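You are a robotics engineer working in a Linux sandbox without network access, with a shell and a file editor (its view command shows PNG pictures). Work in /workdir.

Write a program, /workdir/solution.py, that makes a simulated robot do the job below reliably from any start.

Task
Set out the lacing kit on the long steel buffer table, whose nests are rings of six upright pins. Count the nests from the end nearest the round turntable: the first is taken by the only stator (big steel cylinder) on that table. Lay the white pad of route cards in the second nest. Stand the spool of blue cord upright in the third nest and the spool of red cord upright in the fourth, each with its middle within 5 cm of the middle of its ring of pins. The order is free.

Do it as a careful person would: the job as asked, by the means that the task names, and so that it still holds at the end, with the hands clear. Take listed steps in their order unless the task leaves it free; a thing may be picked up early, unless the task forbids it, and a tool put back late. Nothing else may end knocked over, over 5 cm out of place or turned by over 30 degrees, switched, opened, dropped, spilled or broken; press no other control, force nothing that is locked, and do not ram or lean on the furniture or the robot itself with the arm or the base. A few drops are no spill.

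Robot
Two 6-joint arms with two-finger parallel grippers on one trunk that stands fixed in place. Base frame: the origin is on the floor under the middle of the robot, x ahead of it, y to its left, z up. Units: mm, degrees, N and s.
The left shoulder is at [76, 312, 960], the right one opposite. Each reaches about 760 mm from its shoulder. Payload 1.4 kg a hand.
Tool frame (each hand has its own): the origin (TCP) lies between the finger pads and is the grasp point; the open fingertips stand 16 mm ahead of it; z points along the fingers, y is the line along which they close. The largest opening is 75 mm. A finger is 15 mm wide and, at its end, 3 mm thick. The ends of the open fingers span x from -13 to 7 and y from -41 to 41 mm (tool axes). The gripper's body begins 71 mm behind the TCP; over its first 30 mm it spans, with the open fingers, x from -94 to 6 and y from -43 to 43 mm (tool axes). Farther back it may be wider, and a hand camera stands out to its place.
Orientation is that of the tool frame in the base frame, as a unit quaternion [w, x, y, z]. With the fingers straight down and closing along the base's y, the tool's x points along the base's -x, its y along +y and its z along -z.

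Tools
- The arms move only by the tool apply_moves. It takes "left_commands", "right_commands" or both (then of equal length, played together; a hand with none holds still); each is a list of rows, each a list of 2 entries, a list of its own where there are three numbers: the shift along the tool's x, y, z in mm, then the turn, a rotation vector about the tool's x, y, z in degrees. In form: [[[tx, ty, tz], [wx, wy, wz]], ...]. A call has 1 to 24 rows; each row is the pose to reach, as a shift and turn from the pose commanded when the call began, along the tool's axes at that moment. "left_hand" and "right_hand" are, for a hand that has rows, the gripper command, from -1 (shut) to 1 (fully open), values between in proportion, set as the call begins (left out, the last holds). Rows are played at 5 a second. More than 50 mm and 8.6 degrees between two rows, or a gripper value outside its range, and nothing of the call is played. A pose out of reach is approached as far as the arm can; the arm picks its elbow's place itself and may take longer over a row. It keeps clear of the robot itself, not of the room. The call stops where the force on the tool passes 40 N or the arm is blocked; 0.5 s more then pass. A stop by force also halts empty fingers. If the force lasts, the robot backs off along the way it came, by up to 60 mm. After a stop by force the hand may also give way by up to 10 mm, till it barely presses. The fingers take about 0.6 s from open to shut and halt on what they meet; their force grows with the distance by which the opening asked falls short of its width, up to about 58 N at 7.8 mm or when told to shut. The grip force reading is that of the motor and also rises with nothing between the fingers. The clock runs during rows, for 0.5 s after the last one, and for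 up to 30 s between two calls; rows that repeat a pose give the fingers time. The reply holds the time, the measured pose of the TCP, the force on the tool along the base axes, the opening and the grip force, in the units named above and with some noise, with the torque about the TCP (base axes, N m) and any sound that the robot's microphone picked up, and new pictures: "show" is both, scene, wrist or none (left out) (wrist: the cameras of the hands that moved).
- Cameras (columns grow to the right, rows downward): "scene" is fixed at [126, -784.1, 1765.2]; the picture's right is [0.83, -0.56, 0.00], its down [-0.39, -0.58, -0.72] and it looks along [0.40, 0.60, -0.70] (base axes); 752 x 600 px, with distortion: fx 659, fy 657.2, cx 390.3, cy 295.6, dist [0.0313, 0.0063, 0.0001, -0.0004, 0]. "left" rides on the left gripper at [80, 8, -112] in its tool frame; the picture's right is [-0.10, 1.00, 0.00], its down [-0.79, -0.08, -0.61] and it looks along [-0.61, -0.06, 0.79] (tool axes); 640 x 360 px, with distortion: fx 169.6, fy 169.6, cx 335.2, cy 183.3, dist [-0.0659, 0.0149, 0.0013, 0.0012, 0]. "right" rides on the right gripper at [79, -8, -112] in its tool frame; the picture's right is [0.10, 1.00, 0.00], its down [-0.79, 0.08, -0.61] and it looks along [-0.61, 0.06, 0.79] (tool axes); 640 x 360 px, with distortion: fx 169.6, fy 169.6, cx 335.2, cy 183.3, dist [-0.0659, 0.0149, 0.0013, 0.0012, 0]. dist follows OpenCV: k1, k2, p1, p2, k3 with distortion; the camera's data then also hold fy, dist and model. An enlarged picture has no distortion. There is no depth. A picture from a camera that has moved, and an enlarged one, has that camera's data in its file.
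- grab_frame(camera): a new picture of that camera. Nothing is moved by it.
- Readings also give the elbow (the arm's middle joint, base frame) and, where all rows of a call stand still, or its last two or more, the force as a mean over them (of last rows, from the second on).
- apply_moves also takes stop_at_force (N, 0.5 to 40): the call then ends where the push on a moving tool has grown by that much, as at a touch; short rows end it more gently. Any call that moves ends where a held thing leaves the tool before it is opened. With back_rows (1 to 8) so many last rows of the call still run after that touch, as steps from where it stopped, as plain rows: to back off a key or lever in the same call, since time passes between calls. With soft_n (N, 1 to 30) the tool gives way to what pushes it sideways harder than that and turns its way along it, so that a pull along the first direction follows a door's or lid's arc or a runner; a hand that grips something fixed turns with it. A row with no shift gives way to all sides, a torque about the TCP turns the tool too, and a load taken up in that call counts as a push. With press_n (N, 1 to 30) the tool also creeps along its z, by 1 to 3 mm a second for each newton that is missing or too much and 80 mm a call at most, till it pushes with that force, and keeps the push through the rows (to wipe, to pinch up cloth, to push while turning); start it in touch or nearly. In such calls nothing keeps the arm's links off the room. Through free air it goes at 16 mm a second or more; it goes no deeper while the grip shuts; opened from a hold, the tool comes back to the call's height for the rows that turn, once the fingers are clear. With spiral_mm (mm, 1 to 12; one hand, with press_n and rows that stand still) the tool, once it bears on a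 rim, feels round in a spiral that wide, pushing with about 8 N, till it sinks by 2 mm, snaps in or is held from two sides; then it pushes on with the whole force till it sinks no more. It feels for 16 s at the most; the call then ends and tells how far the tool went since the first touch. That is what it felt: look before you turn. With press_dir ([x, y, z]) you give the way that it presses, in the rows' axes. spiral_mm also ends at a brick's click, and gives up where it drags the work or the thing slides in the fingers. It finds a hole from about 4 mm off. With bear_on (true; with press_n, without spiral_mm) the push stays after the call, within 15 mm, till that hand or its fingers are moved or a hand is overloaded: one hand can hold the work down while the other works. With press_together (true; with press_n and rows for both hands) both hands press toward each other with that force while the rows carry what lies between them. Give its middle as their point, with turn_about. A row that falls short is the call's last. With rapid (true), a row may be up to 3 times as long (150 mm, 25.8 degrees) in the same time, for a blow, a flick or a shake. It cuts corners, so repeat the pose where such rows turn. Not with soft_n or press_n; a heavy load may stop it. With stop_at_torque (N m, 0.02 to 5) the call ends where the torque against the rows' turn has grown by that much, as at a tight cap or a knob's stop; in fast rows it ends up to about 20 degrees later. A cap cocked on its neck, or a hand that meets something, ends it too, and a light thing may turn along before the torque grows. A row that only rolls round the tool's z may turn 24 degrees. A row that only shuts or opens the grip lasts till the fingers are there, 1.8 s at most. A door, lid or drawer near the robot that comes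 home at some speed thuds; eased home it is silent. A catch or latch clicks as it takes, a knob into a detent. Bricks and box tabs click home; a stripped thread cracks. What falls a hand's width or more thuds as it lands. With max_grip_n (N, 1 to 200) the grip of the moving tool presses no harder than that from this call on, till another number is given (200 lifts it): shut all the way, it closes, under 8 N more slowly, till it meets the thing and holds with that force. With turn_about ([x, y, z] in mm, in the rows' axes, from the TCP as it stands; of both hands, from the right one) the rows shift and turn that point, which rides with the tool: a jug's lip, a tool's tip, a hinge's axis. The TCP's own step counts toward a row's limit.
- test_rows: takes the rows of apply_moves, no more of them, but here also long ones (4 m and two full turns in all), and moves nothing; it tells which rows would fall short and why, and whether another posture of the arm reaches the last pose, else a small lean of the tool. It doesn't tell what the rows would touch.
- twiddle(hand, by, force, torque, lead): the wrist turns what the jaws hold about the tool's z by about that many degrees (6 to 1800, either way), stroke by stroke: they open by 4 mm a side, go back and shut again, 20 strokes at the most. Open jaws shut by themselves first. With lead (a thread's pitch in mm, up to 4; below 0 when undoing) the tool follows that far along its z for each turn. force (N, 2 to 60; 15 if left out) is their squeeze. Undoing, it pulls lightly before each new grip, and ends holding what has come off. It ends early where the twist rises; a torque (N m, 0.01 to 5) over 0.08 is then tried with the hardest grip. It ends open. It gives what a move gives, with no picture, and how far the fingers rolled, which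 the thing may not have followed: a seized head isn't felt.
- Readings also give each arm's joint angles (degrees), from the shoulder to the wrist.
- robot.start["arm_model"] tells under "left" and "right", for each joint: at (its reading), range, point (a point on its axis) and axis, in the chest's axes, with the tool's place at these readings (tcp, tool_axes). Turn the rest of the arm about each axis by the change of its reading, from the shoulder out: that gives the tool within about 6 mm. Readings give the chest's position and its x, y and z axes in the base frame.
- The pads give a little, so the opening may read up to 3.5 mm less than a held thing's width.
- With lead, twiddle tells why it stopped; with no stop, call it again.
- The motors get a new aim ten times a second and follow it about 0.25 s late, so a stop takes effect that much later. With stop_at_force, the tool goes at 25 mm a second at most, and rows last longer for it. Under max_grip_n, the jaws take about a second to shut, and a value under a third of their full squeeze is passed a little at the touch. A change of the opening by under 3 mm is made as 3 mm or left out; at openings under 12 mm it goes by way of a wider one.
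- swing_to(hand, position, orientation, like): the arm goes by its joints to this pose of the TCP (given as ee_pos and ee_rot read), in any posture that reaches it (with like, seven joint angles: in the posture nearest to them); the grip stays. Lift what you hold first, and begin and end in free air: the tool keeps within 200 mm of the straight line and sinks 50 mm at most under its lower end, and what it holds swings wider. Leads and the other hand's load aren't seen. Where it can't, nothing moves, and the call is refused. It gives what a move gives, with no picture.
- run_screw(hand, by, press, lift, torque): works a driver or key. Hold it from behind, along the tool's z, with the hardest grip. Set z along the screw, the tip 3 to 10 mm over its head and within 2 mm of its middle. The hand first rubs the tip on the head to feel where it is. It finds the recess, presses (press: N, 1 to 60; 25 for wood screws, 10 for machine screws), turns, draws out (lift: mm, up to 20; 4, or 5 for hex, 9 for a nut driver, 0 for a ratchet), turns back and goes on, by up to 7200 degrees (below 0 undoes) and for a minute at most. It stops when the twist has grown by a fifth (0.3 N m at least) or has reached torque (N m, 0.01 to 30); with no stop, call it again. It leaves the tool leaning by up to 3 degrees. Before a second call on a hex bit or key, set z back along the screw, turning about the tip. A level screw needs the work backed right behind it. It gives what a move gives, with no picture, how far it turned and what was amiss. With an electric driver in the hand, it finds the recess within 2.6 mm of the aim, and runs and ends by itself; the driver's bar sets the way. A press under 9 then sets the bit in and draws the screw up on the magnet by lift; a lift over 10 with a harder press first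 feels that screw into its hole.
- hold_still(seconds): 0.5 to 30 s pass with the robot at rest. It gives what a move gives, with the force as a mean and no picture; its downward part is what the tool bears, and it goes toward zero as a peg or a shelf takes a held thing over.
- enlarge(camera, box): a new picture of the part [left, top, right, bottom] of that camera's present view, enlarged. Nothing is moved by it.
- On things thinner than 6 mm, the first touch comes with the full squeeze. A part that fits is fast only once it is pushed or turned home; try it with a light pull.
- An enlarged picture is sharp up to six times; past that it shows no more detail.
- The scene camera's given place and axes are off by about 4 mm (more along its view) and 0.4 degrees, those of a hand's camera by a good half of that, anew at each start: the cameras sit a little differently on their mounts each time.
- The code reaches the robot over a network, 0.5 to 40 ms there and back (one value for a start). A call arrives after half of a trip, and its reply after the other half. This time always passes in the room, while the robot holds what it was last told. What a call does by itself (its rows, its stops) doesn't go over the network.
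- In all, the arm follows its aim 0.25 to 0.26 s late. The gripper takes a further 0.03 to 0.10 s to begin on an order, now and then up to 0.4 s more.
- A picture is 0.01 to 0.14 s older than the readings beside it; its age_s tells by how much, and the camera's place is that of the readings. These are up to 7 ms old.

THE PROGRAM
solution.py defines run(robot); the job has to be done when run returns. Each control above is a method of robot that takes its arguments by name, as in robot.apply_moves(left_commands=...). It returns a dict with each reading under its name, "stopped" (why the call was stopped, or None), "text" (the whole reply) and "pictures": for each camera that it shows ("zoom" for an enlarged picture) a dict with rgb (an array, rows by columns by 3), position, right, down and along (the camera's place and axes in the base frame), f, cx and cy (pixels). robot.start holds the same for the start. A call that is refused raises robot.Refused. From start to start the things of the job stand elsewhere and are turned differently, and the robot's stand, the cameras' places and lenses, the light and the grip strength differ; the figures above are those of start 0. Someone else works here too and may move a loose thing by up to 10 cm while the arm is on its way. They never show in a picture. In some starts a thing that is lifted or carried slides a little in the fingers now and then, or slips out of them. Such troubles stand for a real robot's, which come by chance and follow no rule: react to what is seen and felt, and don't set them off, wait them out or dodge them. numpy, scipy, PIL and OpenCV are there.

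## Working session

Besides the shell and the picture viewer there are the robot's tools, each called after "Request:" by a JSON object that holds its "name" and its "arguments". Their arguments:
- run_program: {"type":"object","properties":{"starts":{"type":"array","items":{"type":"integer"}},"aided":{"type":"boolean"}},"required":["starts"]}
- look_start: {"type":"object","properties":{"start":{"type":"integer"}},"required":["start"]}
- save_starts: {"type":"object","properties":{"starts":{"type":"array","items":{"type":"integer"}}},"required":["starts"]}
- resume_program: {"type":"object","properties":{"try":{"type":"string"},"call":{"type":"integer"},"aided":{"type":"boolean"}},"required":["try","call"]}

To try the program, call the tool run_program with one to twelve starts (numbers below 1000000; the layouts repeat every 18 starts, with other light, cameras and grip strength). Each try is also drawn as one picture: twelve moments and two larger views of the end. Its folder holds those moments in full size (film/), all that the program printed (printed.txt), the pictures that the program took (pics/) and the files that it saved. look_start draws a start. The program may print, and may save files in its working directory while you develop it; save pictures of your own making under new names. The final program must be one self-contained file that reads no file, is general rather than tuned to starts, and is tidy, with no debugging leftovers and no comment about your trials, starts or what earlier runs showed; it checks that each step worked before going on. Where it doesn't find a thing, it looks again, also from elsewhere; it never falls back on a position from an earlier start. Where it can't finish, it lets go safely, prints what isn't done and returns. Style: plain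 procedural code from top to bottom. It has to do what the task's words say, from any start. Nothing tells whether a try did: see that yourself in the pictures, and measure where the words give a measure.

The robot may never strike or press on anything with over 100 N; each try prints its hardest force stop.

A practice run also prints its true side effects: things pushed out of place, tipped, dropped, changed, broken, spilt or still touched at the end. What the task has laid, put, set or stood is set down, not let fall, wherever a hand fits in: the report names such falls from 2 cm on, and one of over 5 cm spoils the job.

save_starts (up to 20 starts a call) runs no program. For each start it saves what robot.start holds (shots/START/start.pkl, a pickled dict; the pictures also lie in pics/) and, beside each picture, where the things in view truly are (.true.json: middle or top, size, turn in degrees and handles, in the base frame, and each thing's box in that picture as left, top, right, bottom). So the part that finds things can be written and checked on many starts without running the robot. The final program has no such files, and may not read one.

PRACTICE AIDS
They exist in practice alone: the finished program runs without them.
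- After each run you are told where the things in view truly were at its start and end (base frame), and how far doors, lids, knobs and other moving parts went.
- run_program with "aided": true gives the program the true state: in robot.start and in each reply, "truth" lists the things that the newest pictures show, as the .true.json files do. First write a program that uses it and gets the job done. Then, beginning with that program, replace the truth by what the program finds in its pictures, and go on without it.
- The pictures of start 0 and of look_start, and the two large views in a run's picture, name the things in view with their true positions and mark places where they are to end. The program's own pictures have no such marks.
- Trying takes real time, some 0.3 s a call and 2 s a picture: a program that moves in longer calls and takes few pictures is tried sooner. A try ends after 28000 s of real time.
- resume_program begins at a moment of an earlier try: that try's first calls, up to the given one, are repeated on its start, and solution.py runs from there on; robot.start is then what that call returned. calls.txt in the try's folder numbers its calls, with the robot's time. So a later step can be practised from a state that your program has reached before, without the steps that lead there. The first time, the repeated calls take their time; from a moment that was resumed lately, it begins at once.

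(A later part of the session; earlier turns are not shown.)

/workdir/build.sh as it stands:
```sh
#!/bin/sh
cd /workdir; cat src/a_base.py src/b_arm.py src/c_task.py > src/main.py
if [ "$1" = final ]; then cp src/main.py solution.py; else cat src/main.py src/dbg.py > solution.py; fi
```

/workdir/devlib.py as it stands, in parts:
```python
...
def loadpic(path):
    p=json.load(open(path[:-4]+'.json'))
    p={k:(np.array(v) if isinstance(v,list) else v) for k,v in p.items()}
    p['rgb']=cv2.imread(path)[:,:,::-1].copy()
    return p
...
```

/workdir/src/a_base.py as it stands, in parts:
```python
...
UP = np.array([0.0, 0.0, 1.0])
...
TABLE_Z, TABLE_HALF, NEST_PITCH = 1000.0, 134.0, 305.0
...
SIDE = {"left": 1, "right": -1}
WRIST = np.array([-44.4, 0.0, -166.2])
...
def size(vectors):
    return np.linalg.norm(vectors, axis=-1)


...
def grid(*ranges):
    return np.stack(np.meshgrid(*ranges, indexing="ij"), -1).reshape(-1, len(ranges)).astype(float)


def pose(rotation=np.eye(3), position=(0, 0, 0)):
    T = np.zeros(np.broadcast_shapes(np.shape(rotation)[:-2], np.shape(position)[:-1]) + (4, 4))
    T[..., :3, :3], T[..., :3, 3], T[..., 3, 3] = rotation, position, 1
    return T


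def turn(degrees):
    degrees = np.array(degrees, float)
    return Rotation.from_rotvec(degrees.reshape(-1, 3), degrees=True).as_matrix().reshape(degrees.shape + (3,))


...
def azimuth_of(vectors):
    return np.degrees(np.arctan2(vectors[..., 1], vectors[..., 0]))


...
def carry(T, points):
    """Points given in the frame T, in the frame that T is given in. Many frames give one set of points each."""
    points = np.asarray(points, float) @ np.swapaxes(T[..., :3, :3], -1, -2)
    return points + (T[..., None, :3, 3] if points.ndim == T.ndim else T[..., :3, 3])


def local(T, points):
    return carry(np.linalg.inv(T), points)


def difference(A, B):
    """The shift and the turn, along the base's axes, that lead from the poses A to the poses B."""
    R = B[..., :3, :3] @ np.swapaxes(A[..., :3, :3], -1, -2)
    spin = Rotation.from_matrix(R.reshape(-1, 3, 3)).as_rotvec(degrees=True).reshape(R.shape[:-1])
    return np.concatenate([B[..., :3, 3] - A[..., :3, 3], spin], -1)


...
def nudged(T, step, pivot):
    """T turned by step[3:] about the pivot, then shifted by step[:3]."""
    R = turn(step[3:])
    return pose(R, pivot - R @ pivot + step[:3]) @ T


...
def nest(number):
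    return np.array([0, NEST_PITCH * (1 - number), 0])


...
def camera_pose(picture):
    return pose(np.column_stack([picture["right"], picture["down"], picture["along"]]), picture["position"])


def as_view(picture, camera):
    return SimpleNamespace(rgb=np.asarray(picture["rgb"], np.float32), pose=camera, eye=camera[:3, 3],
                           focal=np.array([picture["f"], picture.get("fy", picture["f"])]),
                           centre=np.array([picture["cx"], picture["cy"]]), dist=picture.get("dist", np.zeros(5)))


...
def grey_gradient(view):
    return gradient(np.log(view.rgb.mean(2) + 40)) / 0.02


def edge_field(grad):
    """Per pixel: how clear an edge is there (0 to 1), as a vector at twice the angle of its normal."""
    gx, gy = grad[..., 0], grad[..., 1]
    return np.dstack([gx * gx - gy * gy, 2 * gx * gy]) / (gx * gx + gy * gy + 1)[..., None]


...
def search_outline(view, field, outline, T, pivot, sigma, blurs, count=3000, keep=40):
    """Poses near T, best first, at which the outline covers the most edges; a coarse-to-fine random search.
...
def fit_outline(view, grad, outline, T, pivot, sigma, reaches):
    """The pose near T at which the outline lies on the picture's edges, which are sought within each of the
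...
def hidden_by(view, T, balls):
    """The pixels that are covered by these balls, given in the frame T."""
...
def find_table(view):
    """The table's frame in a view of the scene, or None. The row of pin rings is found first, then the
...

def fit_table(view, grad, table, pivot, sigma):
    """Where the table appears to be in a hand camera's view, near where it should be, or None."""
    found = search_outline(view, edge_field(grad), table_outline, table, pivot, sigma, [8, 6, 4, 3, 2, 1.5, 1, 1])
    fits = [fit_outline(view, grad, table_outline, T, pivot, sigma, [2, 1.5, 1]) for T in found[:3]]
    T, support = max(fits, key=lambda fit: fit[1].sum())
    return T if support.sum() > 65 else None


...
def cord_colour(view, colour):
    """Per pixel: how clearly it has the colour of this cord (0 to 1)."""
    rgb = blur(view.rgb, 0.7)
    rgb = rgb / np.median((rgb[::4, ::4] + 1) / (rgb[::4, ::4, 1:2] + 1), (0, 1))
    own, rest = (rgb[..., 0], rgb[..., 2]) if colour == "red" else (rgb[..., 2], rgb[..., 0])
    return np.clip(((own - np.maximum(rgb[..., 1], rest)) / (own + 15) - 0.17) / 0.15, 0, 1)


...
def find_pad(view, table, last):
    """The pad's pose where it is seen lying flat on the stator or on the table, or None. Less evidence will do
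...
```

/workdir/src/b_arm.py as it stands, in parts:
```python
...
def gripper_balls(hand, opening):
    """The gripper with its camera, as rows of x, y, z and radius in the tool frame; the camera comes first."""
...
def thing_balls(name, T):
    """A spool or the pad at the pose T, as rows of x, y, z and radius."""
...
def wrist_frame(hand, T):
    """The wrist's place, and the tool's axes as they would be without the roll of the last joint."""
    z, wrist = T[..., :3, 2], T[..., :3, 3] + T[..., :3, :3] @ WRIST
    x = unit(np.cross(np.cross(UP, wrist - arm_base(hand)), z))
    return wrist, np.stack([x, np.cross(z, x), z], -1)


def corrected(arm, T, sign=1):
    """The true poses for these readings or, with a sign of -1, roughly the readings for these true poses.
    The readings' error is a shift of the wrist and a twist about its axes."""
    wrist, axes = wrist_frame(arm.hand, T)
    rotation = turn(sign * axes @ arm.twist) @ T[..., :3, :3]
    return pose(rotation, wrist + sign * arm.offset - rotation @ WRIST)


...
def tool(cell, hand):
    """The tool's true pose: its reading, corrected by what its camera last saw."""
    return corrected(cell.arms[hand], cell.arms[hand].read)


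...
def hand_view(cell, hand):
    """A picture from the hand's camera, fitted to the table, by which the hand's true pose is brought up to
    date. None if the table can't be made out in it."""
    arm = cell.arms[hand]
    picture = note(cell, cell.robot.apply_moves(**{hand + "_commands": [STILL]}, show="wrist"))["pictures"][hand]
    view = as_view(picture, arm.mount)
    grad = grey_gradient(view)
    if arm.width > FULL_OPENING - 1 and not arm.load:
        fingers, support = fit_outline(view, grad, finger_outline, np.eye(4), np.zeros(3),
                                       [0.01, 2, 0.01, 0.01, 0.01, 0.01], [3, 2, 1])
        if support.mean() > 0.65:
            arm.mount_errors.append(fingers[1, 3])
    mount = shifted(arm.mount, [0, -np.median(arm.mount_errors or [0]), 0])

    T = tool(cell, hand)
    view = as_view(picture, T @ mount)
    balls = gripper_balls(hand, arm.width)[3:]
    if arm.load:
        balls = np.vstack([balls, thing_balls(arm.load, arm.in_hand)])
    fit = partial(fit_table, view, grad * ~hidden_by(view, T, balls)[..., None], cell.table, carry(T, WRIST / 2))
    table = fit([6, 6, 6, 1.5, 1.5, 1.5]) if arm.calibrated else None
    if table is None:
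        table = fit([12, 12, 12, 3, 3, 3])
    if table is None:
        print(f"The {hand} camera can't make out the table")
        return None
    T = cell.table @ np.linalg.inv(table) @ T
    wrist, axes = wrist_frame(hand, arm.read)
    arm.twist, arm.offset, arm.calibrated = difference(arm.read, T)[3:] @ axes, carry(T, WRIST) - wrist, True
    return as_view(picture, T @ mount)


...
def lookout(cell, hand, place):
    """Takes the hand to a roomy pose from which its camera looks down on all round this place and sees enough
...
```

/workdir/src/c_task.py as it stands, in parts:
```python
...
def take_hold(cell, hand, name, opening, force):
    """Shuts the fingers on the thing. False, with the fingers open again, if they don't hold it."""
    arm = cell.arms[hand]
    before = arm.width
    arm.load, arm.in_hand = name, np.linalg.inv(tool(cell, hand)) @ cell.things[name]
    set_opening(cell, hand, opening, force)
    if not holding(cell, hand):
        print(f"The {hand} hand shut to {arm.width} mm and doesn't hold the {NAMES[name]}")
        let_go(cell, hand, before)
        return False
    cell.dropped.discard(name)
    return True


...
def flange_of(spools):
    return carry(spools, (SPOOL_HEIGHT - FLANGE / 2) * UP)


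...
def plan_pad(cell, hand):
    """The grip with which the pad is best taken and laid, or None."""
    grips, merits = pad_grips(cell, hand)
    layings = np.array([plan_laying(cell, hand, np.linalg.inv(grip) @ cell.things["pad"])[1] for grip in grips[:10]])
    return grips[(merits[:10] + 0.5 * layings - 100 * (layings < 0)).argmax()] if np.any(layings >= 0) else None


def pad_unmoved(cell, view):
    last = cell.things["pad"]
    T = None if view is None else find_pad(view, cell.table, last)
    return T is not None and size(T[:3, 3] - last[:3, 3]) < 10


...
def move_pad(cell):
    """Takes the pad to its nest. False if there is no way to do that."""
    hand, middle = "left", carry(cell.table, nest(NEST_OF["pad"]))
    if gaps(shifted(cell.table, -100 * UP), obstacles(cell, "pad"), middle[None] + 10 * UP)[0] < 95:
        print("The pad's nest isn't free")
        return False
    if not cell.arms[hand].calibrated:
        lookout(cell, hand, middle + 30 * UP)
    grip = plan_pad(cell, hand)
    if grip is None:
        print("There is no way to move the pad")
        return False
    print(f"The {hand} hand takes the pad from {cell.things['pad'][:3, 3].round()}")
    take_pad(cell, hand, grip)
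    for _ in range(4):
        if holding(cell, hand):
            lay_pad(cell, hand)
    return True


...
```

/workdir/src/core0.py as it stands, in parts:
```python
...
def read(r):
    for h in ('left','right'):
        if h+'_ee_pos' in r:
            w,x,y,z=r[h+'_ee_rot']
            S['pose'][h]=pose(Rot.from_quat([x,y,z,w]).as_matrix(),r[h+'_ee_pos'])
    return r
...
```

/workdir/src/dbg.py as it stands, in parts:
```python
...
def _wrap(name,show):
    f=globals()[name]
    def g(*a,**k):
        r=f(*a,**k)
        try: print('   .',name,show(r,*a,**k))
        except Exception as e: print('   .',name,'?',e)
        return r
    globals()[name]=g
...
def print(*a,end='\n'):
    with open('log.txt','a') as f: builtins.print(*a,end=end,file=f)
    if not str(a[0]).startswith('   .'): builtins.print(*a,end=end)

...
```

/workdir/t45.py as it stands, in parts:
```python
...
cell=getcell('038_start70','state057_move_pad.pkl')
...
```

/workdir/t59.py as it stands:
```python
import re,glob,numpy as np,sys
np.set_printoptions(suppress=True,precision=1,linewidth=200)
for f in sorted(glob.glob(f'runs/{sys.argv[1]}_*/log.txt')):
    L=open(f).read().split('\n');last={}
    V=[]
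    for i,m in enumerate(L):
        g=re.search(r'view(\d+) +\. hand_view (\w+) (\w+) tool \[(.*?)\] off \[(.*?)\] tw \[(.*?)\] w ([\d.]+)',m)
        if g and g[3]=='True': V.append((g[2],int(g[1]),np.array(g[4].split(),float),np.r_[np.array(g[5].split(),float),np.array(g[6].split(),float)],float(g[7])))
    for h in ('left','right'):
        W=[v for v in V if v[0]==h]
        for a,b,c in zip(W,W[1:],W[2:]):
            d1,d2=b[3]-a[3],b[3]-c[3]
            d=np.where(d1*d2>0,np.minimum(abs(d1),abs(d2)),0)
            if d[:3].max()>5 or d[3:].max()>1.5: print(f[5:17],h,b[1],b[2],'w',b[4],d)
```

```bash
cd /workdir; export OMP_NUM_THREADS=1; python - <<'EOF'
def sub(f,a,b):
    s=open(f).read();assert s.count(a)==1,(f,a,s.count(a));open(f,'w').write(s.replace(a,b))
A,B,C='src/a_base.py','src/b_arm.py','src/c_task.py'
sub(A,'''def fit_table(view, grad, table, pivot, sigma):
    """Where the table appears to be in a hand camera's view, near where it should be, or None."""
    found = search_outline(view, edge_field(grad), table_outline, table, pivot, sigma, [8, 6, 4, 3, 2, 1.5, 1, 1])
    fits = [fit_outline(view, grad, table_outline, T, pivot, sigma, [2, 1.5, 1]) for T in found[:3]]
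    T, support = max(fits, key=lambda fit: fit[1].sum())
    return T if support.sum() > 65 else None
''','''def fit_table(view, grad, table, pivot, calibrated):
    """Where the table appears to be in a hand camera's view, near where it should be, or None. One pin looks like
    another, so with a calibrated arm a fit needs the more support the further it is from there."""
    fits = []
    for spread in (6, 12) if calibrated else (12, 16):
        sigma = np.repeat([spread, spread / 4], 3)
        found = search_outline(view, edge_field(grad), table_outline, table, pivot, sigma, [8, 6, 4, 3, 2, 1.5, 1, 1])
        for guess in found[:3]:
            T, support = fit_outline(view, grad, table_outline, guess, pivot, sigma, [2, 1.5, 1])
            jump = size(carry(T, local(table, pivot)) - pivot) + 3 * size(difference(table, T)[3:])
            fits.append((T, support.sum() - (np.clip(2 * jump - 25, 0, 70) if calibrated else 15)))
        T, score = max(fits, key=lambda fit: fit[1])
        if score > 110:
            break
    return T if score > 65 else None
''')
sub(B,'''    """A picture from the hand's camera, fitted to the table, by which the hand's true pose is brought up to
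    date. None if the table can't be made out in it."""''','''    """A picture from the hand's camera. Where the table can be made out in it, the hand's true pose is brought
    up to date. None as long as that has never been possible."""''')
sub(B,'''    fit = partial(fit_table, view, grad * ~hidden_by(view, T, balls)[..., None], cell.table, carry(T, WRIST / 2))
    table = fit([6, 6, 6, 1.5, 1.5, 1.5]) if arm.calibrated else None
    if table is None:
        table = fit([12, 12, 12, 3, 3, 3])
    if table is None:
        print(f"The {hand} camera can't make out the table")
        return None
''','''    unhidden = grad * ~hidden_by(view, T, balls)[..., None]
    table = fit_table(view, unhidden, cell.table, carry(T, WRIST / 2), arm.calibrated)
    if table is None:
        return view if arm.calibrated else None
''')
sub(C,'''    if not cell.arms[hand].calibrated:
        lookout(cell, hand, middle + 30 * UP)
    grip = plan_pad(cell, hand)
    if grip is None:
''','''    located = cell.arms[hand].calibrated or lookout(cell, hand, middle + 30 * UP)
    grip = plan_pad(cell, hand) if located else None
    if grip is None:
''')
sub(C,'''    T = None if view is None else find_pad(view, cell.table, last)
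    return T is not None and''','''    T = find_pad(view, cell.table, last)
    return T is not None and''')
sub(C,'''    arm = cell.arms[hand]
    view = hand_view(cell, hand)
    if view is not None:
        T, axle = tool(cell, hand) @ arm.in_hand, tool(cell, hand)[:3, 1]
        fit = partial(fit_spool, view, grey_gradient(view), cord_colour(view, arm.load))
        guesses = [nudged(T, np.r_[-slide * UP, angle * axle], flange_of(T))
                   for slide, angle in grid([0, 20], range(-30, 31, 15))]
        T, score = max((fit(T, flange_of(T), [5, 5, 5, 6, 6, 6]) for T in guesses), key=lambda fit: fit[1])
        if score > 1:
            arm.in_hand = np.linalg.inv(tool(cell, hand)) @ T
''','''    arm, view = cell.arms[hand], hand_view(cell, hand)
    T, axle = tool(cell, hand) @ arm.in_hand, tool(cell, hand)[:3, 1]
    fit = partial(fit_spool, view, grey_gradient(view), cord_colour(view, arm.load))
    guesses = [nudged(T, np.r_[-slide * UP, angle * axle], flange_of(T))
               for slide, angle in grid([0, 20], range(-30, 31, 15))]
    T, score = max((fit(T, flange_of(T), [5, 5, 5, 6, 6, 6]) for T in guesses), key=lambda fit: fit[1])
    if score > 1:
        arm.in_hand = np.linalg.inv(tool(cell, hand)) @ T
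''')
s=open('src/dbg.py').read()
s+='''
_wrap('fit_table',lambda r,v,g,t,p,c:'NO TABLE' if r is None else f"support {fit_outline(v,g,table_outline,r,p,np.full(6,1e-3),[1])[1].sum():.0f} jump {size(carry(r,local(t,p))-p):.0f} {size(difference(t,r)[3:]):.1f}")
'''
open('src/dbg.py','w').write(s)
EOF
./build.sh; sed -n '/^def take_pad/,/^def allow/p' src/c_task.py; cat > t66.py <<'EOF'
exec(open('off.py').read())
for run in sys.argv[1:]:
  p=D.loadpic(f'runs/{run}/pics/000_scene.png');table=find_table(as_view(p,camera_pose(p)))
  table=pose(turn(azimuth_of(table[:3,0])*UP),carry(table,nest(3))*[1,1,0]+TABLE_Z*UP)@pose(position=-nest(3))
  for hand in SIDE:
    arm=SimpleNamespace(hand=hand,twist=np.zeros(3),offset=np.zeros(3),calibrated=False)
    for f in sorted(glob.glob(f'runs/{run}/pics/*_{hand}.png'))[1:]:
        p=D.loadpic(f);read=camera_pose(p)@np.linalg.inv(MOUNT[hand]);T=corrected(arm,read)
        v=as_view(p,T@MOUNT[hand]);g=grey_gradient(v)
        held=cord_colour(v,'red')[150:190,320:350].mean()+cord_colour(v,'blue')[150:190,320:350].mean()>0.6
        balls=gripper_balls(hand,70)[3:]
        if held: balls=np.vstack([balls,thing_balls('red',pose(turn([0,-135,0]),[41.5,0,38]))])
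        g=g*~hidden_by(v,T,balls)[...,None]
        t=fit_table(v,g,table,carry(T,WRIST/2),arm.calibrated)
        if t is None: print(f[-13:-4],held,None);continue
        T2=table@np.linalg.inv(t)@T;w,ax=wrist_frame(hand,read);arm.offset,arm.twist,arm.calibrated=carry(T2,WRIST)-w,difference(read,T2)[3:]@ax,True
        print(f[-13:-4],held,round(fit_outline(v,g,table_outline,t,T[:3,3],np.full(6,1e-3),[1])[1].sum()),arm.offset,arm.twist,T2[:3,3])
EOF
python t66.py 049_start104
```

```text
def take_pad(cell, hand, grip):
    """Makes sure that the pad still lies where it was seen, pinches it and lifts it."""
    outside, near, over = along_tool(grip, -75), along_tool(grip, -45), shifted(grip, 25 * UP)
    set_opening(cell, hand, PAD_OPENING)
    if not travel(cell, hand, shifted(outside, 85 * UP)):
        return
    view = hand_view(cell, hand)
    if not (pad_unmoved(cell, scene_view(cell)) or pad_unmoved(cell, view)):
        print("The pad isn't where it was")
        return
    if (follow(cell, hand, [outside, near], 20) and settle(cell, hand, near, [3, 4, 5]) and hand_view(cell, hand)
            and follow(cell, hand, [near, grip], 12) and settle(cell, hand, grip, [2.5, 2, 3])
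            and take_hold(cell, hand, "pad", 0, FULL_GRIP)):
        follow(cell, hand, [over], 10)
        settle(cell, hand, over, 5)
    else:
        follow(cell, hand, [outside], 15)


def allow_for_turn(cell, hand):
/039_left False 108 [-29.1   6.6   1.1] [ 0.9 -2.9  0.3] [ 446.    98.9 1178.4]
/043_left False 82 [-27.7   6.7   0.7] [ 1.1 -2.5  0.2] [ 564.   113.3 1138.1]
/046_left False 97 [-28.9   6.2  -0.4] [ 1.  -2.8  0.4] [ 578.2  111.7 1089.3]
/051_left False 104 [-28.8   8.3  -1.7] [ 0.7 -3.   0.2] [ 588.4  109.1 1080.7]
/062_left True None
/065_left True 141 [-30.7   0.2  -1.4] [ 1.  -2.6 -1.1] [ 464.   117.1 1136.6]
/067_left True 165 [-29.6   1.5  -0.5] [ 1.  -2.6 -1.2] [ 472.4  135.4 1091.6]
/075_left False 208 [-30.8   1.8  -2.8] [ 0.6 -2.9 -1.5] [ 413.9  130.1 1122.4]
/114_left False 101 [-30.   -4.    3.1] [ 0.9 -2.6 -1.4] [ 406.5  258.1 1302.6]
/118_left False 90 [-28.4  -6.3   2.1] [ 0.8 -2.9 -0.9] [ 437.8  274.6 1209.8]
/127_left False 169 [-29.4   1.    3.8] [ 0.3 -2.9  0. ] [ 455.4  113.3 1153.7]
/135_left False 119 [-28.3   1.8   3.8] [ 0.5 -2.9  0.1] [ 471.6   97.9 1068. ]
/140_left False 136 [-30.4  -0.4   4.9] [ 0.3 -3.3  0.5] [ 403.7  159.7 1101.9]
/144_left False 156 [-30.1   1.8   1.1] [ 0.5 -2.8 -1. ] [ 435.8  121.5 1148.6]
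004_right False 224 [-2.  14.9 -9.4] [ 2.8  4.1 -1.7] [ 422.7 -204.4 1144.1]
007_right False 193 [-2.5 16.1 -8.9] [ 3.   4.1 -1.2] [ 453.8 -205.4 1136.1]
010_right False 201 [-1.3 15.8 -8.9] [ 3.   4.3 -1.2] [ 462.8 -203.  1080.2]
014_right True 197 [-1.8 16.5 -8.8] [ 3.   4.2 -1.2] [ 476.1 -199.3 1076.4]
020_right True 144 [-2.3 16.5 -9.4] [ 3.1  4.2 -1. ] [ 506.6 -192.8 1137.5]
023_right True 103 [ 7.8 20.  -9.3] [ 2.7  4.4 -0.7] [ 532.8 -486.8 1139.5]
025_right True 109 [ 8.3 19.4 -9.8] [ 2.8  4.5 -0.9] [ 522.4 -490.5 1061.7]
033_right False 188 [ 6.  18.2 -8.4] [ 2.7  4.1 -0.8] [ 464.2 -470.  1132.5]
080_right False 186 [ -6.4  11.2 -11.3] [ 2.9  4.4 -2.2] [ 405.7   90.2 1136.9]
083_right False 193 [ -8.2  13.5 -11.2] [ 2.7  4.5 -2.4] [ 421.6  107.  1087. ]
086_right True 163 [ -7.6  13.9 -11.4] [ 2.6  4.6 -2.3] [ 438.2  115.3 1072.1]
094_right True 122 [ -7.9  12.8 -13.9] [ 2.7  4.4 -2.1] [ 469.6  134.4 1132.9]
098_right True None
100_right True 78 [ -2.   15.5 -12.6] [ 2.9  2.2 -3.6] [ 555.5 -184.1 1100.1]
108_right False 94 [ -4.   16.1 -12.3] [ 3.3  1.8 -4. ] [ 504.5 -153.9 1144. ]
```

Request:
{"name": "run_program", "arguments": {"starts": [104,108,109,110,111,112,113,114,115,116,117,118]}}

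```text
start 104: the program ran to its end; ended at 232 s after 118 calls; force stops 0; side effects: none; picture: runs/050_start104/film.png
truly, at the start (base frame, mm): lacing cord spool middle [526.0, -194.0, 1039.0], turned -4.0 degrees; buffer table fourth nest top [532.0, -500.0, 1000.0], turned 90.0 degrees; lacing cord spool middle [630.0, 89.0, 1039.0], turned -169.0 degrees; buffer table third nest top [532.0, -195.0, 1000.0], turned 90.0 degrees; pad of route cards middle [530.0, 350.0, 1210.0], turned 90.0 degrees; buffer table second nest top [532.0, 110.0, 1000.0], turned 90.0 degrees; stator middle [532.0, 415.0, 1152.0], turned 78.0 degrees
truly, at the end (base frame, mm): lacing cord spool middle [539.0, -503.0, 1039.0], turned -41.0 degrees; buffer table fourth nest top [532.0, -500.0, 1000.0], turned 90.0 degrees; lacing cord spool middle [534.0, -194.0, 1039.0], turned 157.0 degrees; buffer table third nest top [532.0, -195.0, 1000.0], turned 90.0 degrees; pad of route cards middle [541.0, 105.0, 1005.0], turned 43.0 degrees; buffer table second nest top [532.0, 110.0, 1000.0], turned 90.0 degrees; stator middle [532.0, 415.0, 1152.0], turned 78.0 degrees; lacing cord spool middle [532.0, -748.0, 1039.0], turned 90.0 degrees
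The right hand takes the red spool from [ 516. -193.] to [ 523. -499.]
The left hand takes the blue spool from [619.  91.] to [461. 132.]
The right hand takes the blue spool from [467. 130.] to [ 522. -194.]
The left hand takes the pad from [ 517.  351. 1210.]
The red spool is in nest 4
The blue spool is in nest 3
The pad is in nest 2

start 108: the program ran to its end; ended at 237 s after 130 calls; force stops 0; side effects: none; picture: runs/050_start108/film.png
truly, at the start (base frame, mm): lacing cord spool middle [545.0, -128.0, 1039.0], turned -82.0 degrees; buffer table fourth nest top [532.0, -500.0, 1000.0], turned 90.0 degrees; lacing cord spool middle [626.0, 90.0, 1039.0], turned 172.0 degrees; buffer table third nest top [532.0, -195.0, 1000.0], turned 90.0 degrees; pad of route cards middle [530.0, 350.0, 1210.0], turned 90.0 degrees; buffer table second nest top [532.0, 110.0, 1000.0], turned 90.0 degrees; stator middle [532.0, 415.0, 1152.0], turned 78.0 degrees
truly, at the end (base frame, mm): lacing cord spool middle [540.0, -503.0, 1039.0], turned -128.0 degrees; buffer table fourth nest top [532.0, -500.0, 1000.0], turned 90.0 degrees; lacing cord spool middle [534.0, -193.0, 1039.0], turned 105.0 degrees; buffer table third nest top [532.0, -195.0, 1000.0], turned 90.0 degrees; pad of route cards middle [536.0, 108.0, 1005.0], turned 44.0 degrees; buffer table second nest top [532.0, 110.0, 1000.0], turned 90.0 degrees; stator middle [532.0, 415.0, 1152.0], turned 78.0 degrees
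The right hand takes the red spool from [ 561. -131.] to [ 546. -503.]
The red spool isn't where it was
The right hand takes the red spool from [ 524. -178.] to [ 546. -503.]
The left hand takes the blue spool from [643.  87.] to [490. 126.]
The right hand takes the blue spool from [496. 127.] to [ 548. -198.]
The left hand takes the pad from [ 551.  347. 1210.]
The red spool is in nest 4
The blue spool is in nest 3
The pad is in nest 2

start 109: the program ran to its end; ended at 218 s after 114 calls; force stops 0; side effects: none; picture: runs/050_start109/film.png
truly, at the start (base frame, mm): lacing cord spool middle [510.0, -248.0, 1039.0], turned -72.0 degrees; buffer table fourth nest top [532.0, -500.0, 1000.0], turned 90.0 degrees; lacing cord spool middle [604.0, 123.0, 1039.0], turned -48.0 degrees; buffer table third nest top [532.0, -195.0, 1000.0], turned 90.0 degrees; pad of route cards middle [530.0, 350.0, 1210.0], turned 90.0 degrees; buffer table second nest top [532.0, 110.0, 1000.0], turned 90.0 degrees; stator middle [532.0, 415.0, 1152.0], turned 78.0 degrees
truly, at the end (base frame, mm): lacing cord spool middle [539.0, -502.0, 1039.0], turned -112.0 degrees; buffer table fourth nest top [532.0, -500.0, 1000.0], turned 90.0 degrees; lacing cord spool middle [534.0, -194.0, 1039.0], turned -108.0 degrees; buffer table third nest top [532.0, -195.0, 1000.0], turned 90.0 degrees; pad of route cards middle [537.0, 104.0, 1005.0], turned 45.0 degrees; buffer table second nest top [532.0, 110.0, 1000.0], turned 90.0 degrees; stator middle [532.0, 415.0, 1152.0], turned 78.0 degrees
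The right hand takes the red spool from [ 583. -310.] to [ 538. -496.]
The left hand takes the blue spool from [612. 127.] to [478. 130.]
The right hand takes the blue spool from [488. 130.] to [ 538. -191.]
The left hand takes the pad from [ 536.  355. 1209.]
The red spool is in nest 4
The blue spool is in nest 3
The pad is in nest 2

start 110: the program ran to its end; ended at 223 s after 115 calls; force stops 0; side effects: none; picture: runs/050_start110/film.png
truly, at the start (base frame, mm): lacing cord spool middle [534.0, -169.0, 1039.0], turned 105.0 degrees; buffer table fourth nest top [532.0, -500.0, 1000.0], turned 90.0 degrees; lacing cord spool middle [568.0, 101.0, 1039.0], turned -127.0 degrees; buffer table third nest top [532.0, -195.0, 1000.0], turned 90.0 degrees; pad of route cards middle [530.0, 350.0, 1210.0], turned 90.0 degrees; buffer table second nest top [532.0, 110.0, 1000.0], turned 90.0 degrees; stator middle [532.0, 415.0, 1152.0], turned 78.0 degrees; lacing cord spool middle [532.0, -709.0, 1039.0], turned 90.0 degrees
truly, at the end (base frame, mm): lacing cord spool middle [536.0, -500.0, 1039.0], turned 59.0 degrees; buffer table fourth nest top [532.0, -500.0, 1000.0], turned 90.0 degrees; lacing cord spool middle [536.0, -195.0, 1039.0], turned -166.0 degrees; buffer table third nest top [532.0, -195.0, 1000.0], turned 90.0 degrees; pad of route cards middle [539.0, 109.0, 1005.0], turned 37.0 degrees; buffer table second nest top [532.0, 110.0, 1000.0], turned 90.0 degrees; stator middle [532.0, 415.0, 1152.0], turned 78.0 degrees; lacing cord spool middle [532.0, -709.0, 1039.0], turned 90.0 degrees
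The right hand takes the red spool from [ 520. -171.] to [ 518. -502.]
The red spool isn't where it was
The right hand takes the red spool from [ 542. -256.] to [ 518. -502.]
The left hand takes the blue spool from [553.  99.] to [456. 132.]
The right hand takes the blue spool from [461. 130.] to [ 517. -197.]
The left hand takes the pad from [ 512.  347. 1210.]
The red spool is in nest 4
The blue spool is in nest 3
The pad is in nest 2

start 111: the program ran to its end; ended at 162 s after 86 calls; force stops 0; side effects: none; picture: runs/050_start111/film.png
truly, at the start (base frame, mm): lacing cord spool middle [544.0, -220.0, 1039.0], turned 93.0 degrees; buffer table fourth nest top [532.0, -500.0, 1000.0], turned 90.0 degrees; lacing cord spool middle [562.0, 81.0, 1039.0], turned 5.0 degrees; pad of route cards middle [530.0, 350.0, 1210.0], turned 90.0 degrees; buffer table second nest top [532.0, 110.0, 1000.0], turned 90.0 degrees; stator middle [532.0, 415.0, 1152.0], turned 78.0 degrees
truly, at the end (base frame, mm): lacing cord spool middle [536.0, -500.0, 1039.0], turned 66.0 degrees; buffer table fourth nest top [532.0, -500.0, 1000.0], turned 90.0 degrees; lacing cord spool middle [540.0, -194.0, 1039.0], turned -20.0 degrees; buffer table third nest top [532.0, -195.0, 1000.0], turned 90.0 degrees; pad of route cards middle [537.0, 108.0, 1005.0], turned 44.0 degrees; buffer table second nest top [532.0, 110.0, 1000.0], turned 90.0 degrees; stator middle [532.0, 415.0, 1152.0], turned 78.0 degrees; lacing cord spool middle [532.0, -759.0, 1039.0], turned 90.0 degrees; short-lead varnished stator middle [58.0, 867.0, 948.0], turned -84.0 degrees
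The right hand takes the red spool from [ 539. -225.] to [ 527. -505.]
The right hand takes the blue spool from [558.  75.] to [ 528. -200.]
The left hand takes the pad from [ 526.  345. 1209.]
The red spool is in nest 4
The blue spool is in nest 3
The pad is in nest 2

start 112: the program ran to its end; ended at 308 s after 161 calls; force stops 0; side effects: none; picture: runs/050_start112/film.png
truly, at the start (base frame, mm): lacing cord spool middle [598.0, -143.0, 1039.0], turned -17.0 degrees; buffer table fourth nest top [532.0, -500.0, 1000.0], turned 90.0 degrees; lacing cord spool middle [538.0, 117.0, 1039.0], turned -174.0 degrees; buffer table third nest top [532.0, -195.0, 1000.0], turned 90.0 degrees; pad of route cards middle [530.0, 350.0, 1210.0], turned 90.0 degrees; buffer table second nest top [532.0, 110.0, 1000.0], turned 90.0 degrees; stator middle [532.0, 415.0, 1152.0], turned 78.0 degrees; lacing cord spool middle [532.0, -714.0, 1039.0], turned 90.0 degrees
truly, at the end (base frame, mm): lacing cord spool middle [541.0, -500.0, 1039.0], turned 21.0 degrees; buffer table fourth nest top [532.0, -500.0, 1000.0], turned 90.0 degrees; lacing cord spool middle [536.0, -194.0, 1039.0], turned 156.0 degrees; buffer table third nest top [532.0, -195.0, 1000.0], turned 90.0 degrees; pad of route cards middle [536.0, 100.0, 1005.0], turned 30.0 degrees; buffer table second nest top [532.0, 110.0, 1000.0], turned 90.0 degrees; stator middle [532.0, 415.0, 1152.0], turned 78.0 degrees; lacing cord spool middle [532.0, -714.0, 1039.0], turned 90.0 degrees
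The right hand takes the red spool from [ 592. -143.] to [ 524. -501.]
The right arm stopped: stopped in row 8 (right hand): the held thing left the tool; the commanded pose is now the measured one
The red spool has slipped out of the right hand
The right hand takes the red spool from [ 579. -237.] to [ 524. -501.]
The left hand takes the blue spool from [530. 117.] to [465. 129.]
The blue spool isn't where it was
The right hand takes the blue spool from [549.  62.] to [ 525. -196.]
The right arm stopped: stopped in row 8 (right hand): the held thing left the tool; the commanded pose is now the measured one
The blue spool has slipped out of the right hand
The left hand takes the blue spool from [605.  82.] to [465. 129.]
The right hand takes the blue spool from [468. 127.] to [ 525. -196.]
The left hand takes the pad from [ 524.  353. 1210.]
The red spool is in nest 4
The blue spool is in nest 3
The pad is in nest 2

start 113: the program ran to its end; ended at 168 s after 87 calls; force stops 0; side effects: none; picture: runs/050_start113/film.png
truly, at the start (base frame, mm): lacing cord spool middle [482.0, -224.0, 1039.0], turned -110.0 degrees; buffer table fourth nest top [532.0, -500.0, 1000.0], turned 90.0 degrees; lacing cord spool middle [480.0, 93.0, 1039.0], turned -116.0 degrees; buffer table third nest top [532.0, -195.0, 1000.0], turned 90.0 degrees; pad of route cards middle [530.0, 350.0, 1210.0], turned 90.0 degrees; buffer table second nest top [532.0, 110.0, 1000.0], turned 90.0 degrees; stator middle [532.0, 415.0, 1152.0], turned 78.0 degrees; lacing cord spool middle [532.0, -714.0, 1039.0], turned 90.0 degrees
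truly, at the end (base frame, mm): lacing cord spool middle [540.0, -503.0, 1039.0], turned -158.0 degrees; buffer table fourth nest top [532.0, -500.0, 1000.0], turned 90.0 degrees; lacing cord spool middle [537.0, -195.0, 1039.0], turned -170.0 degrees; buffer table third nest top [532.0, -195.0, 1000.0], turned 90.0 degrees; pad of route cards middle [538.0, 106.0, 1005.0], turned 37.0 degrees; buffer table second nest top [532.0, 110.0, 1000.0], turned 90.0 degrees; stator middle [532.0, 415.0, 1152.0], turned 78.0 degrees; lacing cord spool middle [532.0, -714.0, 1039.0], turned 90.0 degrees
The right hand takes the red spool from [ 483. -230.] to [ 532. -506.]
The right hand takes the blue spool from [481.  89.] to [ 533. -201.]
The left hand takes the pad from [ 532.  342. 1210.]
The red spool is in nest 4
The blue spool is in nest 3
The pad is in nest 2

start 114: the program ran to its end; ended at 232 s after 117 calls; force stops 0; side effects: none; picture: runs/050_start114/film.png
truly, at the start (base frame, mm): lacing cord spool middle [584.0, -192.0, 1039.0], turned 120.0 degrees; buffer table fourth nest top [532.0, -500.0, 1000.0], turned 90.0 degrees; lacing cord spool middle [566.0, 138.0, 1039.0], turned 176.0 degrees; buffer table third nest top [532.0, -195.0, 1000.0], turned 90.0 degrees; pad of route cards middle [530.0, 350.0, 1210.0], turned 90.0 degrees; buffer table second nest top [532.0, 110.0, 1000.0], turned 90.0 degrees; stator middle [532.0, 415.0, 1152.0], turned 78.0 degrees; lacing cord spool middle [532.0, -695.0, 1039.0], turned 90.0 degrees
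truly, at the end (base frame, mm): lacing cord spool middle [538.0, -505.0, 1039.0], turned 115.0 degrees; buffer table fourth nest top [532.0, -500.0, 1000.0], turned 90.0 degrees; lacing cord spool middle [536.0, -195.0, 1039.0], turned 126.0 degrees; buffer table third nest top [532.0, -195.0, 1000.0], turned 90.0 degrees; pad of route cards middle [539.0, 105.0, 1005.0], turned 42.0 degrees; buffer table second nest top [532.0, 110.0, 1000.0], turned 90.0 degrees; stator middle [532.0, 415.0, 1152.0], turned 78.0 degrees; lacing cord spool middle [532.0, -695.0, 1039.0], turned 90.0 degrees
The right hand takes the red spool from [ 583. -196.] to [ 532. -504.]
The left hand takes the blue spool from [566. 134.] to [472. 130.]
The right hand takes the blue spool from [476. 127.] to [ 532. -199.]
The left hand takes the pad from [ 530.  345. 1209.]
The red spool is in nest 4
The blue spool is in nest 3
The pad is in nest 2

start 115: the program ran to its end; ended at 207 s after 111 calls; force stops 0; side effects: none; picture: runs/050_start115/film.png
truly, at the start (base frame, mm): lacing cord spool middle [577.0, -162.0, 1039.0], turned 8.0 degrees; buffer table fourth nest top [532.0, -500.0, 1000.0], turned 90.0 degrees; lacing cord spool middle [501.0, 51.0, 1039.0], turned 50.0 degrees; buffer table third nest top [532.0, -195.0, 1000.0], turned 90.0 degrees; pad of route cards middle [530.0, 350.0, 1210.0], turned 90.0 degrees; buffer table second nest top [532.0, 110.0, 1000.0], turned 90.0 degrees; stator middle [532.0, 415.0, 1152.0], turned 78.0 degrees
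truly, at the end (base frame, mm): lacing cord spool middle [532.0, -502.0, 1039.0], turned -10.0 degrees; buffer table fourth nest top [532.0, -500.0, 1000.0], turned 90.0 degrees; lacing cord spool middle [537.0, -196.0, 1039.0], turned -37.0 degrees; buffer table third nest top [532.0, -195.0, 1000.0], turned 90.0 degrees; pad of route cards middle [539.0, 109.0, 1005.0], turned 41.0 degrees; buffer table second nest top [532.0, 110.0, 1000.0], turned 90.0 degrees; stator middle [532.0, 415.0, 1152.0], turned 78.0 degrees; lacing cord spool middle [532.0, -769.0, 1039.0], turned 90.0 degrees
The right hand takes the red spool from [ 587. -163.] to [ 543. -502.]
The right hand takes the blue spool from [513.  49.] to [ 543. -197.]
The right arm stopped: stopped in row 8 (right hand): the held thing left the tool; the commanded pose is now the measured one
The blue spool has slipped out of the right hand
The right hand takes the blue spool from [504.  77.] to [ 543. -197.]
The left hand takes the pad from [ 540.  347. 1210.]
The red spool is in nest 4
The blue spool is in nest 3
The pad is in nest 2

start 116: the program ran to its end; ended at 217 s after 119 calls; force stops 0; side effects: none; picture: runs/050_start116/film.png
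truly, at the start (base frame, mm): lacing cord spool middle [458.0, -220.0, 1039.0], turned -23.0 degrees; buffer table fourth nest top [532.0, -500.0, 1000.0], turned 90.0 degrees; lacing cord spool middle [563.0, 92.0, 1039.0], turned 127.0 degrees; buffer table third nest top [532.0, -195.0, 1000.0], turned 90.0 degrees; pad of route cards middle [530.0, 350.0, 1210.0], turned 90.0 degrees; buffer table second nest top [532.0, 110.0, 1000.0], turned 90.0 degrees; stator middle [532.0, 415.0, 1152.0], turned 78.0 degrees; short-lead varnished stator middle [58.0, 867.0, 948.0], turned -84.0 degrees
truly, at the end (base frame, mm): lacing cord spool middle [533.0, -502.0, 1039.0], turned -64.0 degrees; buffer table fourth nest top [532.0, -500.0, 1000.0], turned 90.0 degrees; lacing cord spool middle [538.0, -194.0, 1039.0], turned 97.0 degrees; buffer table third nest top [532.0, -195.0, 1000.0], turned 90.0 degrees; pad of route cards middle [533.0, 111.0, 1005.0], turned 39.0 degrees; buffer table second nest top [532.0, 110.0, 1000.0], turned 90.0 degrees; stator middle [532.0, 415.0, 1152.0], turned 78.0 degrees
The right hand takes the red spool from [ 459. -226.] to [ 532. -506.]
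The left hand takes the blue spool from [566.  86.] to [473. 129.]
The right hand takes the blue spool from [476. 128.] to [ 533. -201.]
The left hand takes the pad from [ 531.  345. 1209.]
The red spool is in nest 4
The blue spool is in nest 3
The pad is in nest 2

start 117: the program ran to its end; ended at 171 s after 89 calls; force stops 0; side effects: none; picture: runs/050_start117/film.png
truly, at the start (base frame, mm): lacing cord spool middle [520.0, -224.0, 1039.0], turned -77.0 degrees; buffer table fourth nest top [482.0, -500.0, 1000.0], turned 90.0 degrees; lacing cord spool middle [447.0, 135.0, 1039.0], turned -30.0 degrees; buffer table third nest top [482.0, -195.0, 1000.0], turned 90.0 degrees; pad of route cards middle [480.0, 350.0, 1210.0], turned 90.0 degrees; buffer table second nest top [482.0, 110.0, 1000.0], turned 90.0 degrees; stator middle [482.0, 415.0, 1152.0], turned 78.0 degrees
truly, at the end (base frame, mm): lacing cord spool middle [488.0, -502.0, 1039.0], turned -99.0 degrees; buffer table fourth nest top [482.0, -500.0, 1000.0], turned 90.0 degrees; lacing cord spool middle [486.0, -197.0, 1039.0], turned -95.0 degrees; buffer table third nest top [482.0, -195.0, 1000.0], turned 90.0 degrees; pad of route cards middle [491.0, 100.0, 1005.0], turned 36.0 degrees; buffer table second nest top [482.0, 110.0, 1000.0], turned 90.0 degrees; stator middle [482.0, 415.0, 1152.0], turned 78.0 degrees; lacing cord spool middle [540.0, -805.0, 1039.0], turned 90.0 degrees
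The right hand takes the red spool from [ 516. -231.] to [ 479. -507.]
The right hand takes the blue spool from [444. 127.] to [ 479. -202.]
The left hand takes the pad from [ 477.  344. 1210.]
The red spool is in nest 4
The blue spool is in nest 3
The pad is in nest 2

start 118: the program ran to its end; ended at 214 s after 113 calls; force stops 0; side effects: none; picture: runs/050_start118/film.png
truly, at the start (base frame, mm): lacing cord spool middle [529.0, -210.0, 1039.0], turned 149.0 degrees; buffer table fourth nest top [532.0, -500.0, 1000.0], turned 90.0 degrees; lacing cord spool middle [472.0, 158.0, 1039.0], turned -57.0 degrees; buffer table third nest top [532.0, -195.0, 1000.0], turned 90.0 degrees; pad of route cards middle [530.0, 350.0, 1210.0], turned 90.0 degrees; buffer table second nest top [532.0, 110.0, 1000.0], turned 90.0 degrees; stator middle [532.0, 415.0, 1152.0], turned 78.0 degrees
truly, at the end (base frame, mm): lacing cord spool middle [530.0, -500.0, 1039.0], turned 113.0 degrees; buffer table fourth nest top [532.0, -500.0, 1000.0], turned 90.0 degrees; lacing cord spool middle [535.0, -194.0, 1039.0], turned -130.0 degrees; buffer table third nest top [532.0, -195.0, 1000.0], turned 90.0 degrees; pad of route cards middle [540.0, 97.0, 1005.0], turned 35.0 degrees; buffer table second nest top [532.0, 110.0, 1000.0], turned 90.0 degrees; stator middle [532.0, 415.0, 1152.0], turned 78.0 degrees; lacing cord spool middle [532.0, -724.0, 1039.0], turned 90.0 degrees
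The right hand takes the red spool from [ 528. -210.] to [ 530. -500.]
The red spool isn't where it was
The right hand takes the red spool from [ 555. -267.] to [ 530. -500.]
The right arm stopped: stopped in row 8 (right hand): the held thing left the tool; the commanded pose is now the measured one
The red spool has slipped out of the right hand
The right hand takes the red spool from [ 531. -198.] to [ 530. -500.]
The right hand takes the blue spool from [475. 159.] to [ 531. -195.]
The left hand takes the pad from [ 534.  350. 1210.]
The red spool is in nest 4
The blue spool is in nest 3
The pad is in nest 2
```

```bash
cd /workdir; export OMP_NUM_THREADS=1; python t59.py 050; grep -c "NO TABLE" runs/050_*/log.txt | grep -v ":0"; grep -h "fit_table support" runs/050_*/log.txt | awk '{print $4,$6,$7}' | python -c "
import sys,numpy as np
np.set_printoptions(suppress=True,precision=1)
R=np.loadtxt(sys.stdin);print(len(R));print(np.percentile(R,[0,2,10,50,90,100],axis=0).T)"; grep -h "SETTLE FAILED\|no free way" runs/050_*/log.txt; grep -n "NO TABLE" -A2 runs/050_*/log.txt | cut -c1-190; for s in 112 115 118; do grep -B6 -A1 "left the tool" runs/050_start$s/log.txt | grep -v " text " | grep "take_hold\|carrying\|follow.*False" | cut -c1-150; done
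```

```text
runs/050_start104/log.txt:2
runs/050_start108/log.txt:1
runs/050_start109/log.txt:1
runs/050_start112/log.txt:1
318
[[ 68.   76.3  88.7 138.  190.9 264. ]
 [  0.    0.    1.    2.    7.   28. ]
 [  0.    0.1   0.2   0.4   1.6   6.5]]
runs/050_start104/log.txt:92:   . fit_table NO TABLE
runs/050_start104/log.txt-93-   . view013   . hand_view left True tool [ 629.8   86.3 1134.1] off [-27.9   9.2  -0.8] tw [ 0.9 -2.9  0.4] w 66.7
runs/050_start104/log.txt-94-   . check_spool True flange [ -1.4  -1.2 -14.5] [ 622.3   86.4 1064.3] tilt 5 yaw 0
--
runs/050_start104/log.txt:144:   . fit_table NO TABLE
runs/050_start104/log.txt-145-   . view021   . hand_view right True tool [ 522.7 -190.2 1145.3] off [ -8.3  13.  -14.2] tw [ 2.8  4.7 -1.6] w 66.7
runs/050_start104/log.txt-146-   . check_spool True flange [  0.6  -2.7 -18.3] [ 517.2 -191.5 1078.7] tilt 9 yaw -71
--
runs/050_start108/log.txt:109:   . fit_table NO TABLE
runs/050_start108/log.txt-110-   . view015   . hand_view left True tool [ 638.6   88.6 1132.8] off [23.4 -0.8 -7.8] tw [1.6 0.9 2.8] w 69.3
runs/050_start108/log.txt-111-   . check_spool True flange [-7.1  0.3  3.7] [ 646.1   90.7 1061.9] tilt 2 yaw 2
--
runs/050_start109/log.txt:90:   . fit_table NO TABLE
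runs/050_start109/log.txt-91-   . view013   . hand_view left True tool [ 613.6  127.5 1132.4] off [3.7 1.6 0.4] tw [0.3 0.1 2.6] w 67.6
runs/050_start109/log.txt-92-   . check_spool True flange [-15.3  -0.7 -13.1] [ 611.3  127.  1076.3] tilt 1 yaw -1
--
runs/050_start112/log.txt:36:   . fit_table NO TABLE
runs/050_start112/log.txt-37-   . view005   . hand_view right True tool [ 603.5 -144.7 1132.6] off [-7.3 -3.9 -5.3] tw [-0.8  1.   1.5] w 67.3
runs/050_start112/log.txt-38-   . check_spool True flange [ -2.2  -0.8 -13.3] [ 593.1 -143.7 1064.6] tilt 0 yaw 2
   . carrying_pose relief 3.0 tilt 2.3
   . follow right False go [ -78.4 -358.2   12.1    0.3   -1.7  -15.9] miss [-19.9 265.2  37.7  -0.3   0.7  15.3] slack 61
   . take_hold True w 67.5 f 15.9 at [ 554.8   66.7 1061.5] inhand [59.  -0.  23.8]
   . carrying_pose relief 7.2 tilt 7.2
   . follow right False go [-0.3 -0.1 83.8  4.3 -5.8  0. ] miss [  4.3   1.8 -16.8  -1.3   2.1   0. ] slack 37
   . take_hold True w 67.0 f 16.0 at [ 518.1   58.3 1066.9] inhand [62.5  0.5 29.3]
   . carrying_pose relief 4.4 tilt 4.2
   . follow right False go [ 0.  -0.3 78.4  3.4 -2.8 -0.1] miss [ 1.4  2.7 -6.1 -0.6  0.8 -0.2] slack 42
   . take_hold True w 68.2 f 17.4 at [ 552.2 -269.6 1057. ] inhand [38.1  1.  43.4]
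   . carrying_pose relief 3.0 tilt 3.2
   . follow right False go [-0.2 -0.1 88.4  0.9 -2.9  0.2] miss [ 3.   0.8 -0.7  0.1 -0.6  0. ] slack 28
```

```bash
cd /workdir; ./build.sh final; rm -rf src_bak9; cp -r src src_bak9; awk 'length>120' solution.py; grep -n "open(\|pickle\|truth\|TODO\|debug\|log.txt" solution.py; python -c "exec(open('solution.py').read())"; md5sum solution.py; grep -n "#" solution.py | grep -v "# ---" | cut -c1-150
```

```text
0d6d76ca35b236fdb9da72621d59709a  solution.py
15:# The table's frame has its origin on the top, in the middle of nest 1; the other nests follow along -y.
24:# A spool's frame has its origin in the middle of its foot, the pad's in its very middle with x along its length.
578:    # The pad's print and its sides make edges close to its rim, which a fit may have caught instead.
1054:# A spool is held by its top flange. A seat is where the flange's middle lies between the fingers, as the tool's
1055:# x and z, and how much less safe that is than the first; the others keep the fingers further from the pins.
1060:# The fingers are told to shut only a little further than the flange lets them, so that they can't fling it away.
1061:# In the loose grip a spool swings plumb by its own weight; so one that has fallen over is stood up.
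```

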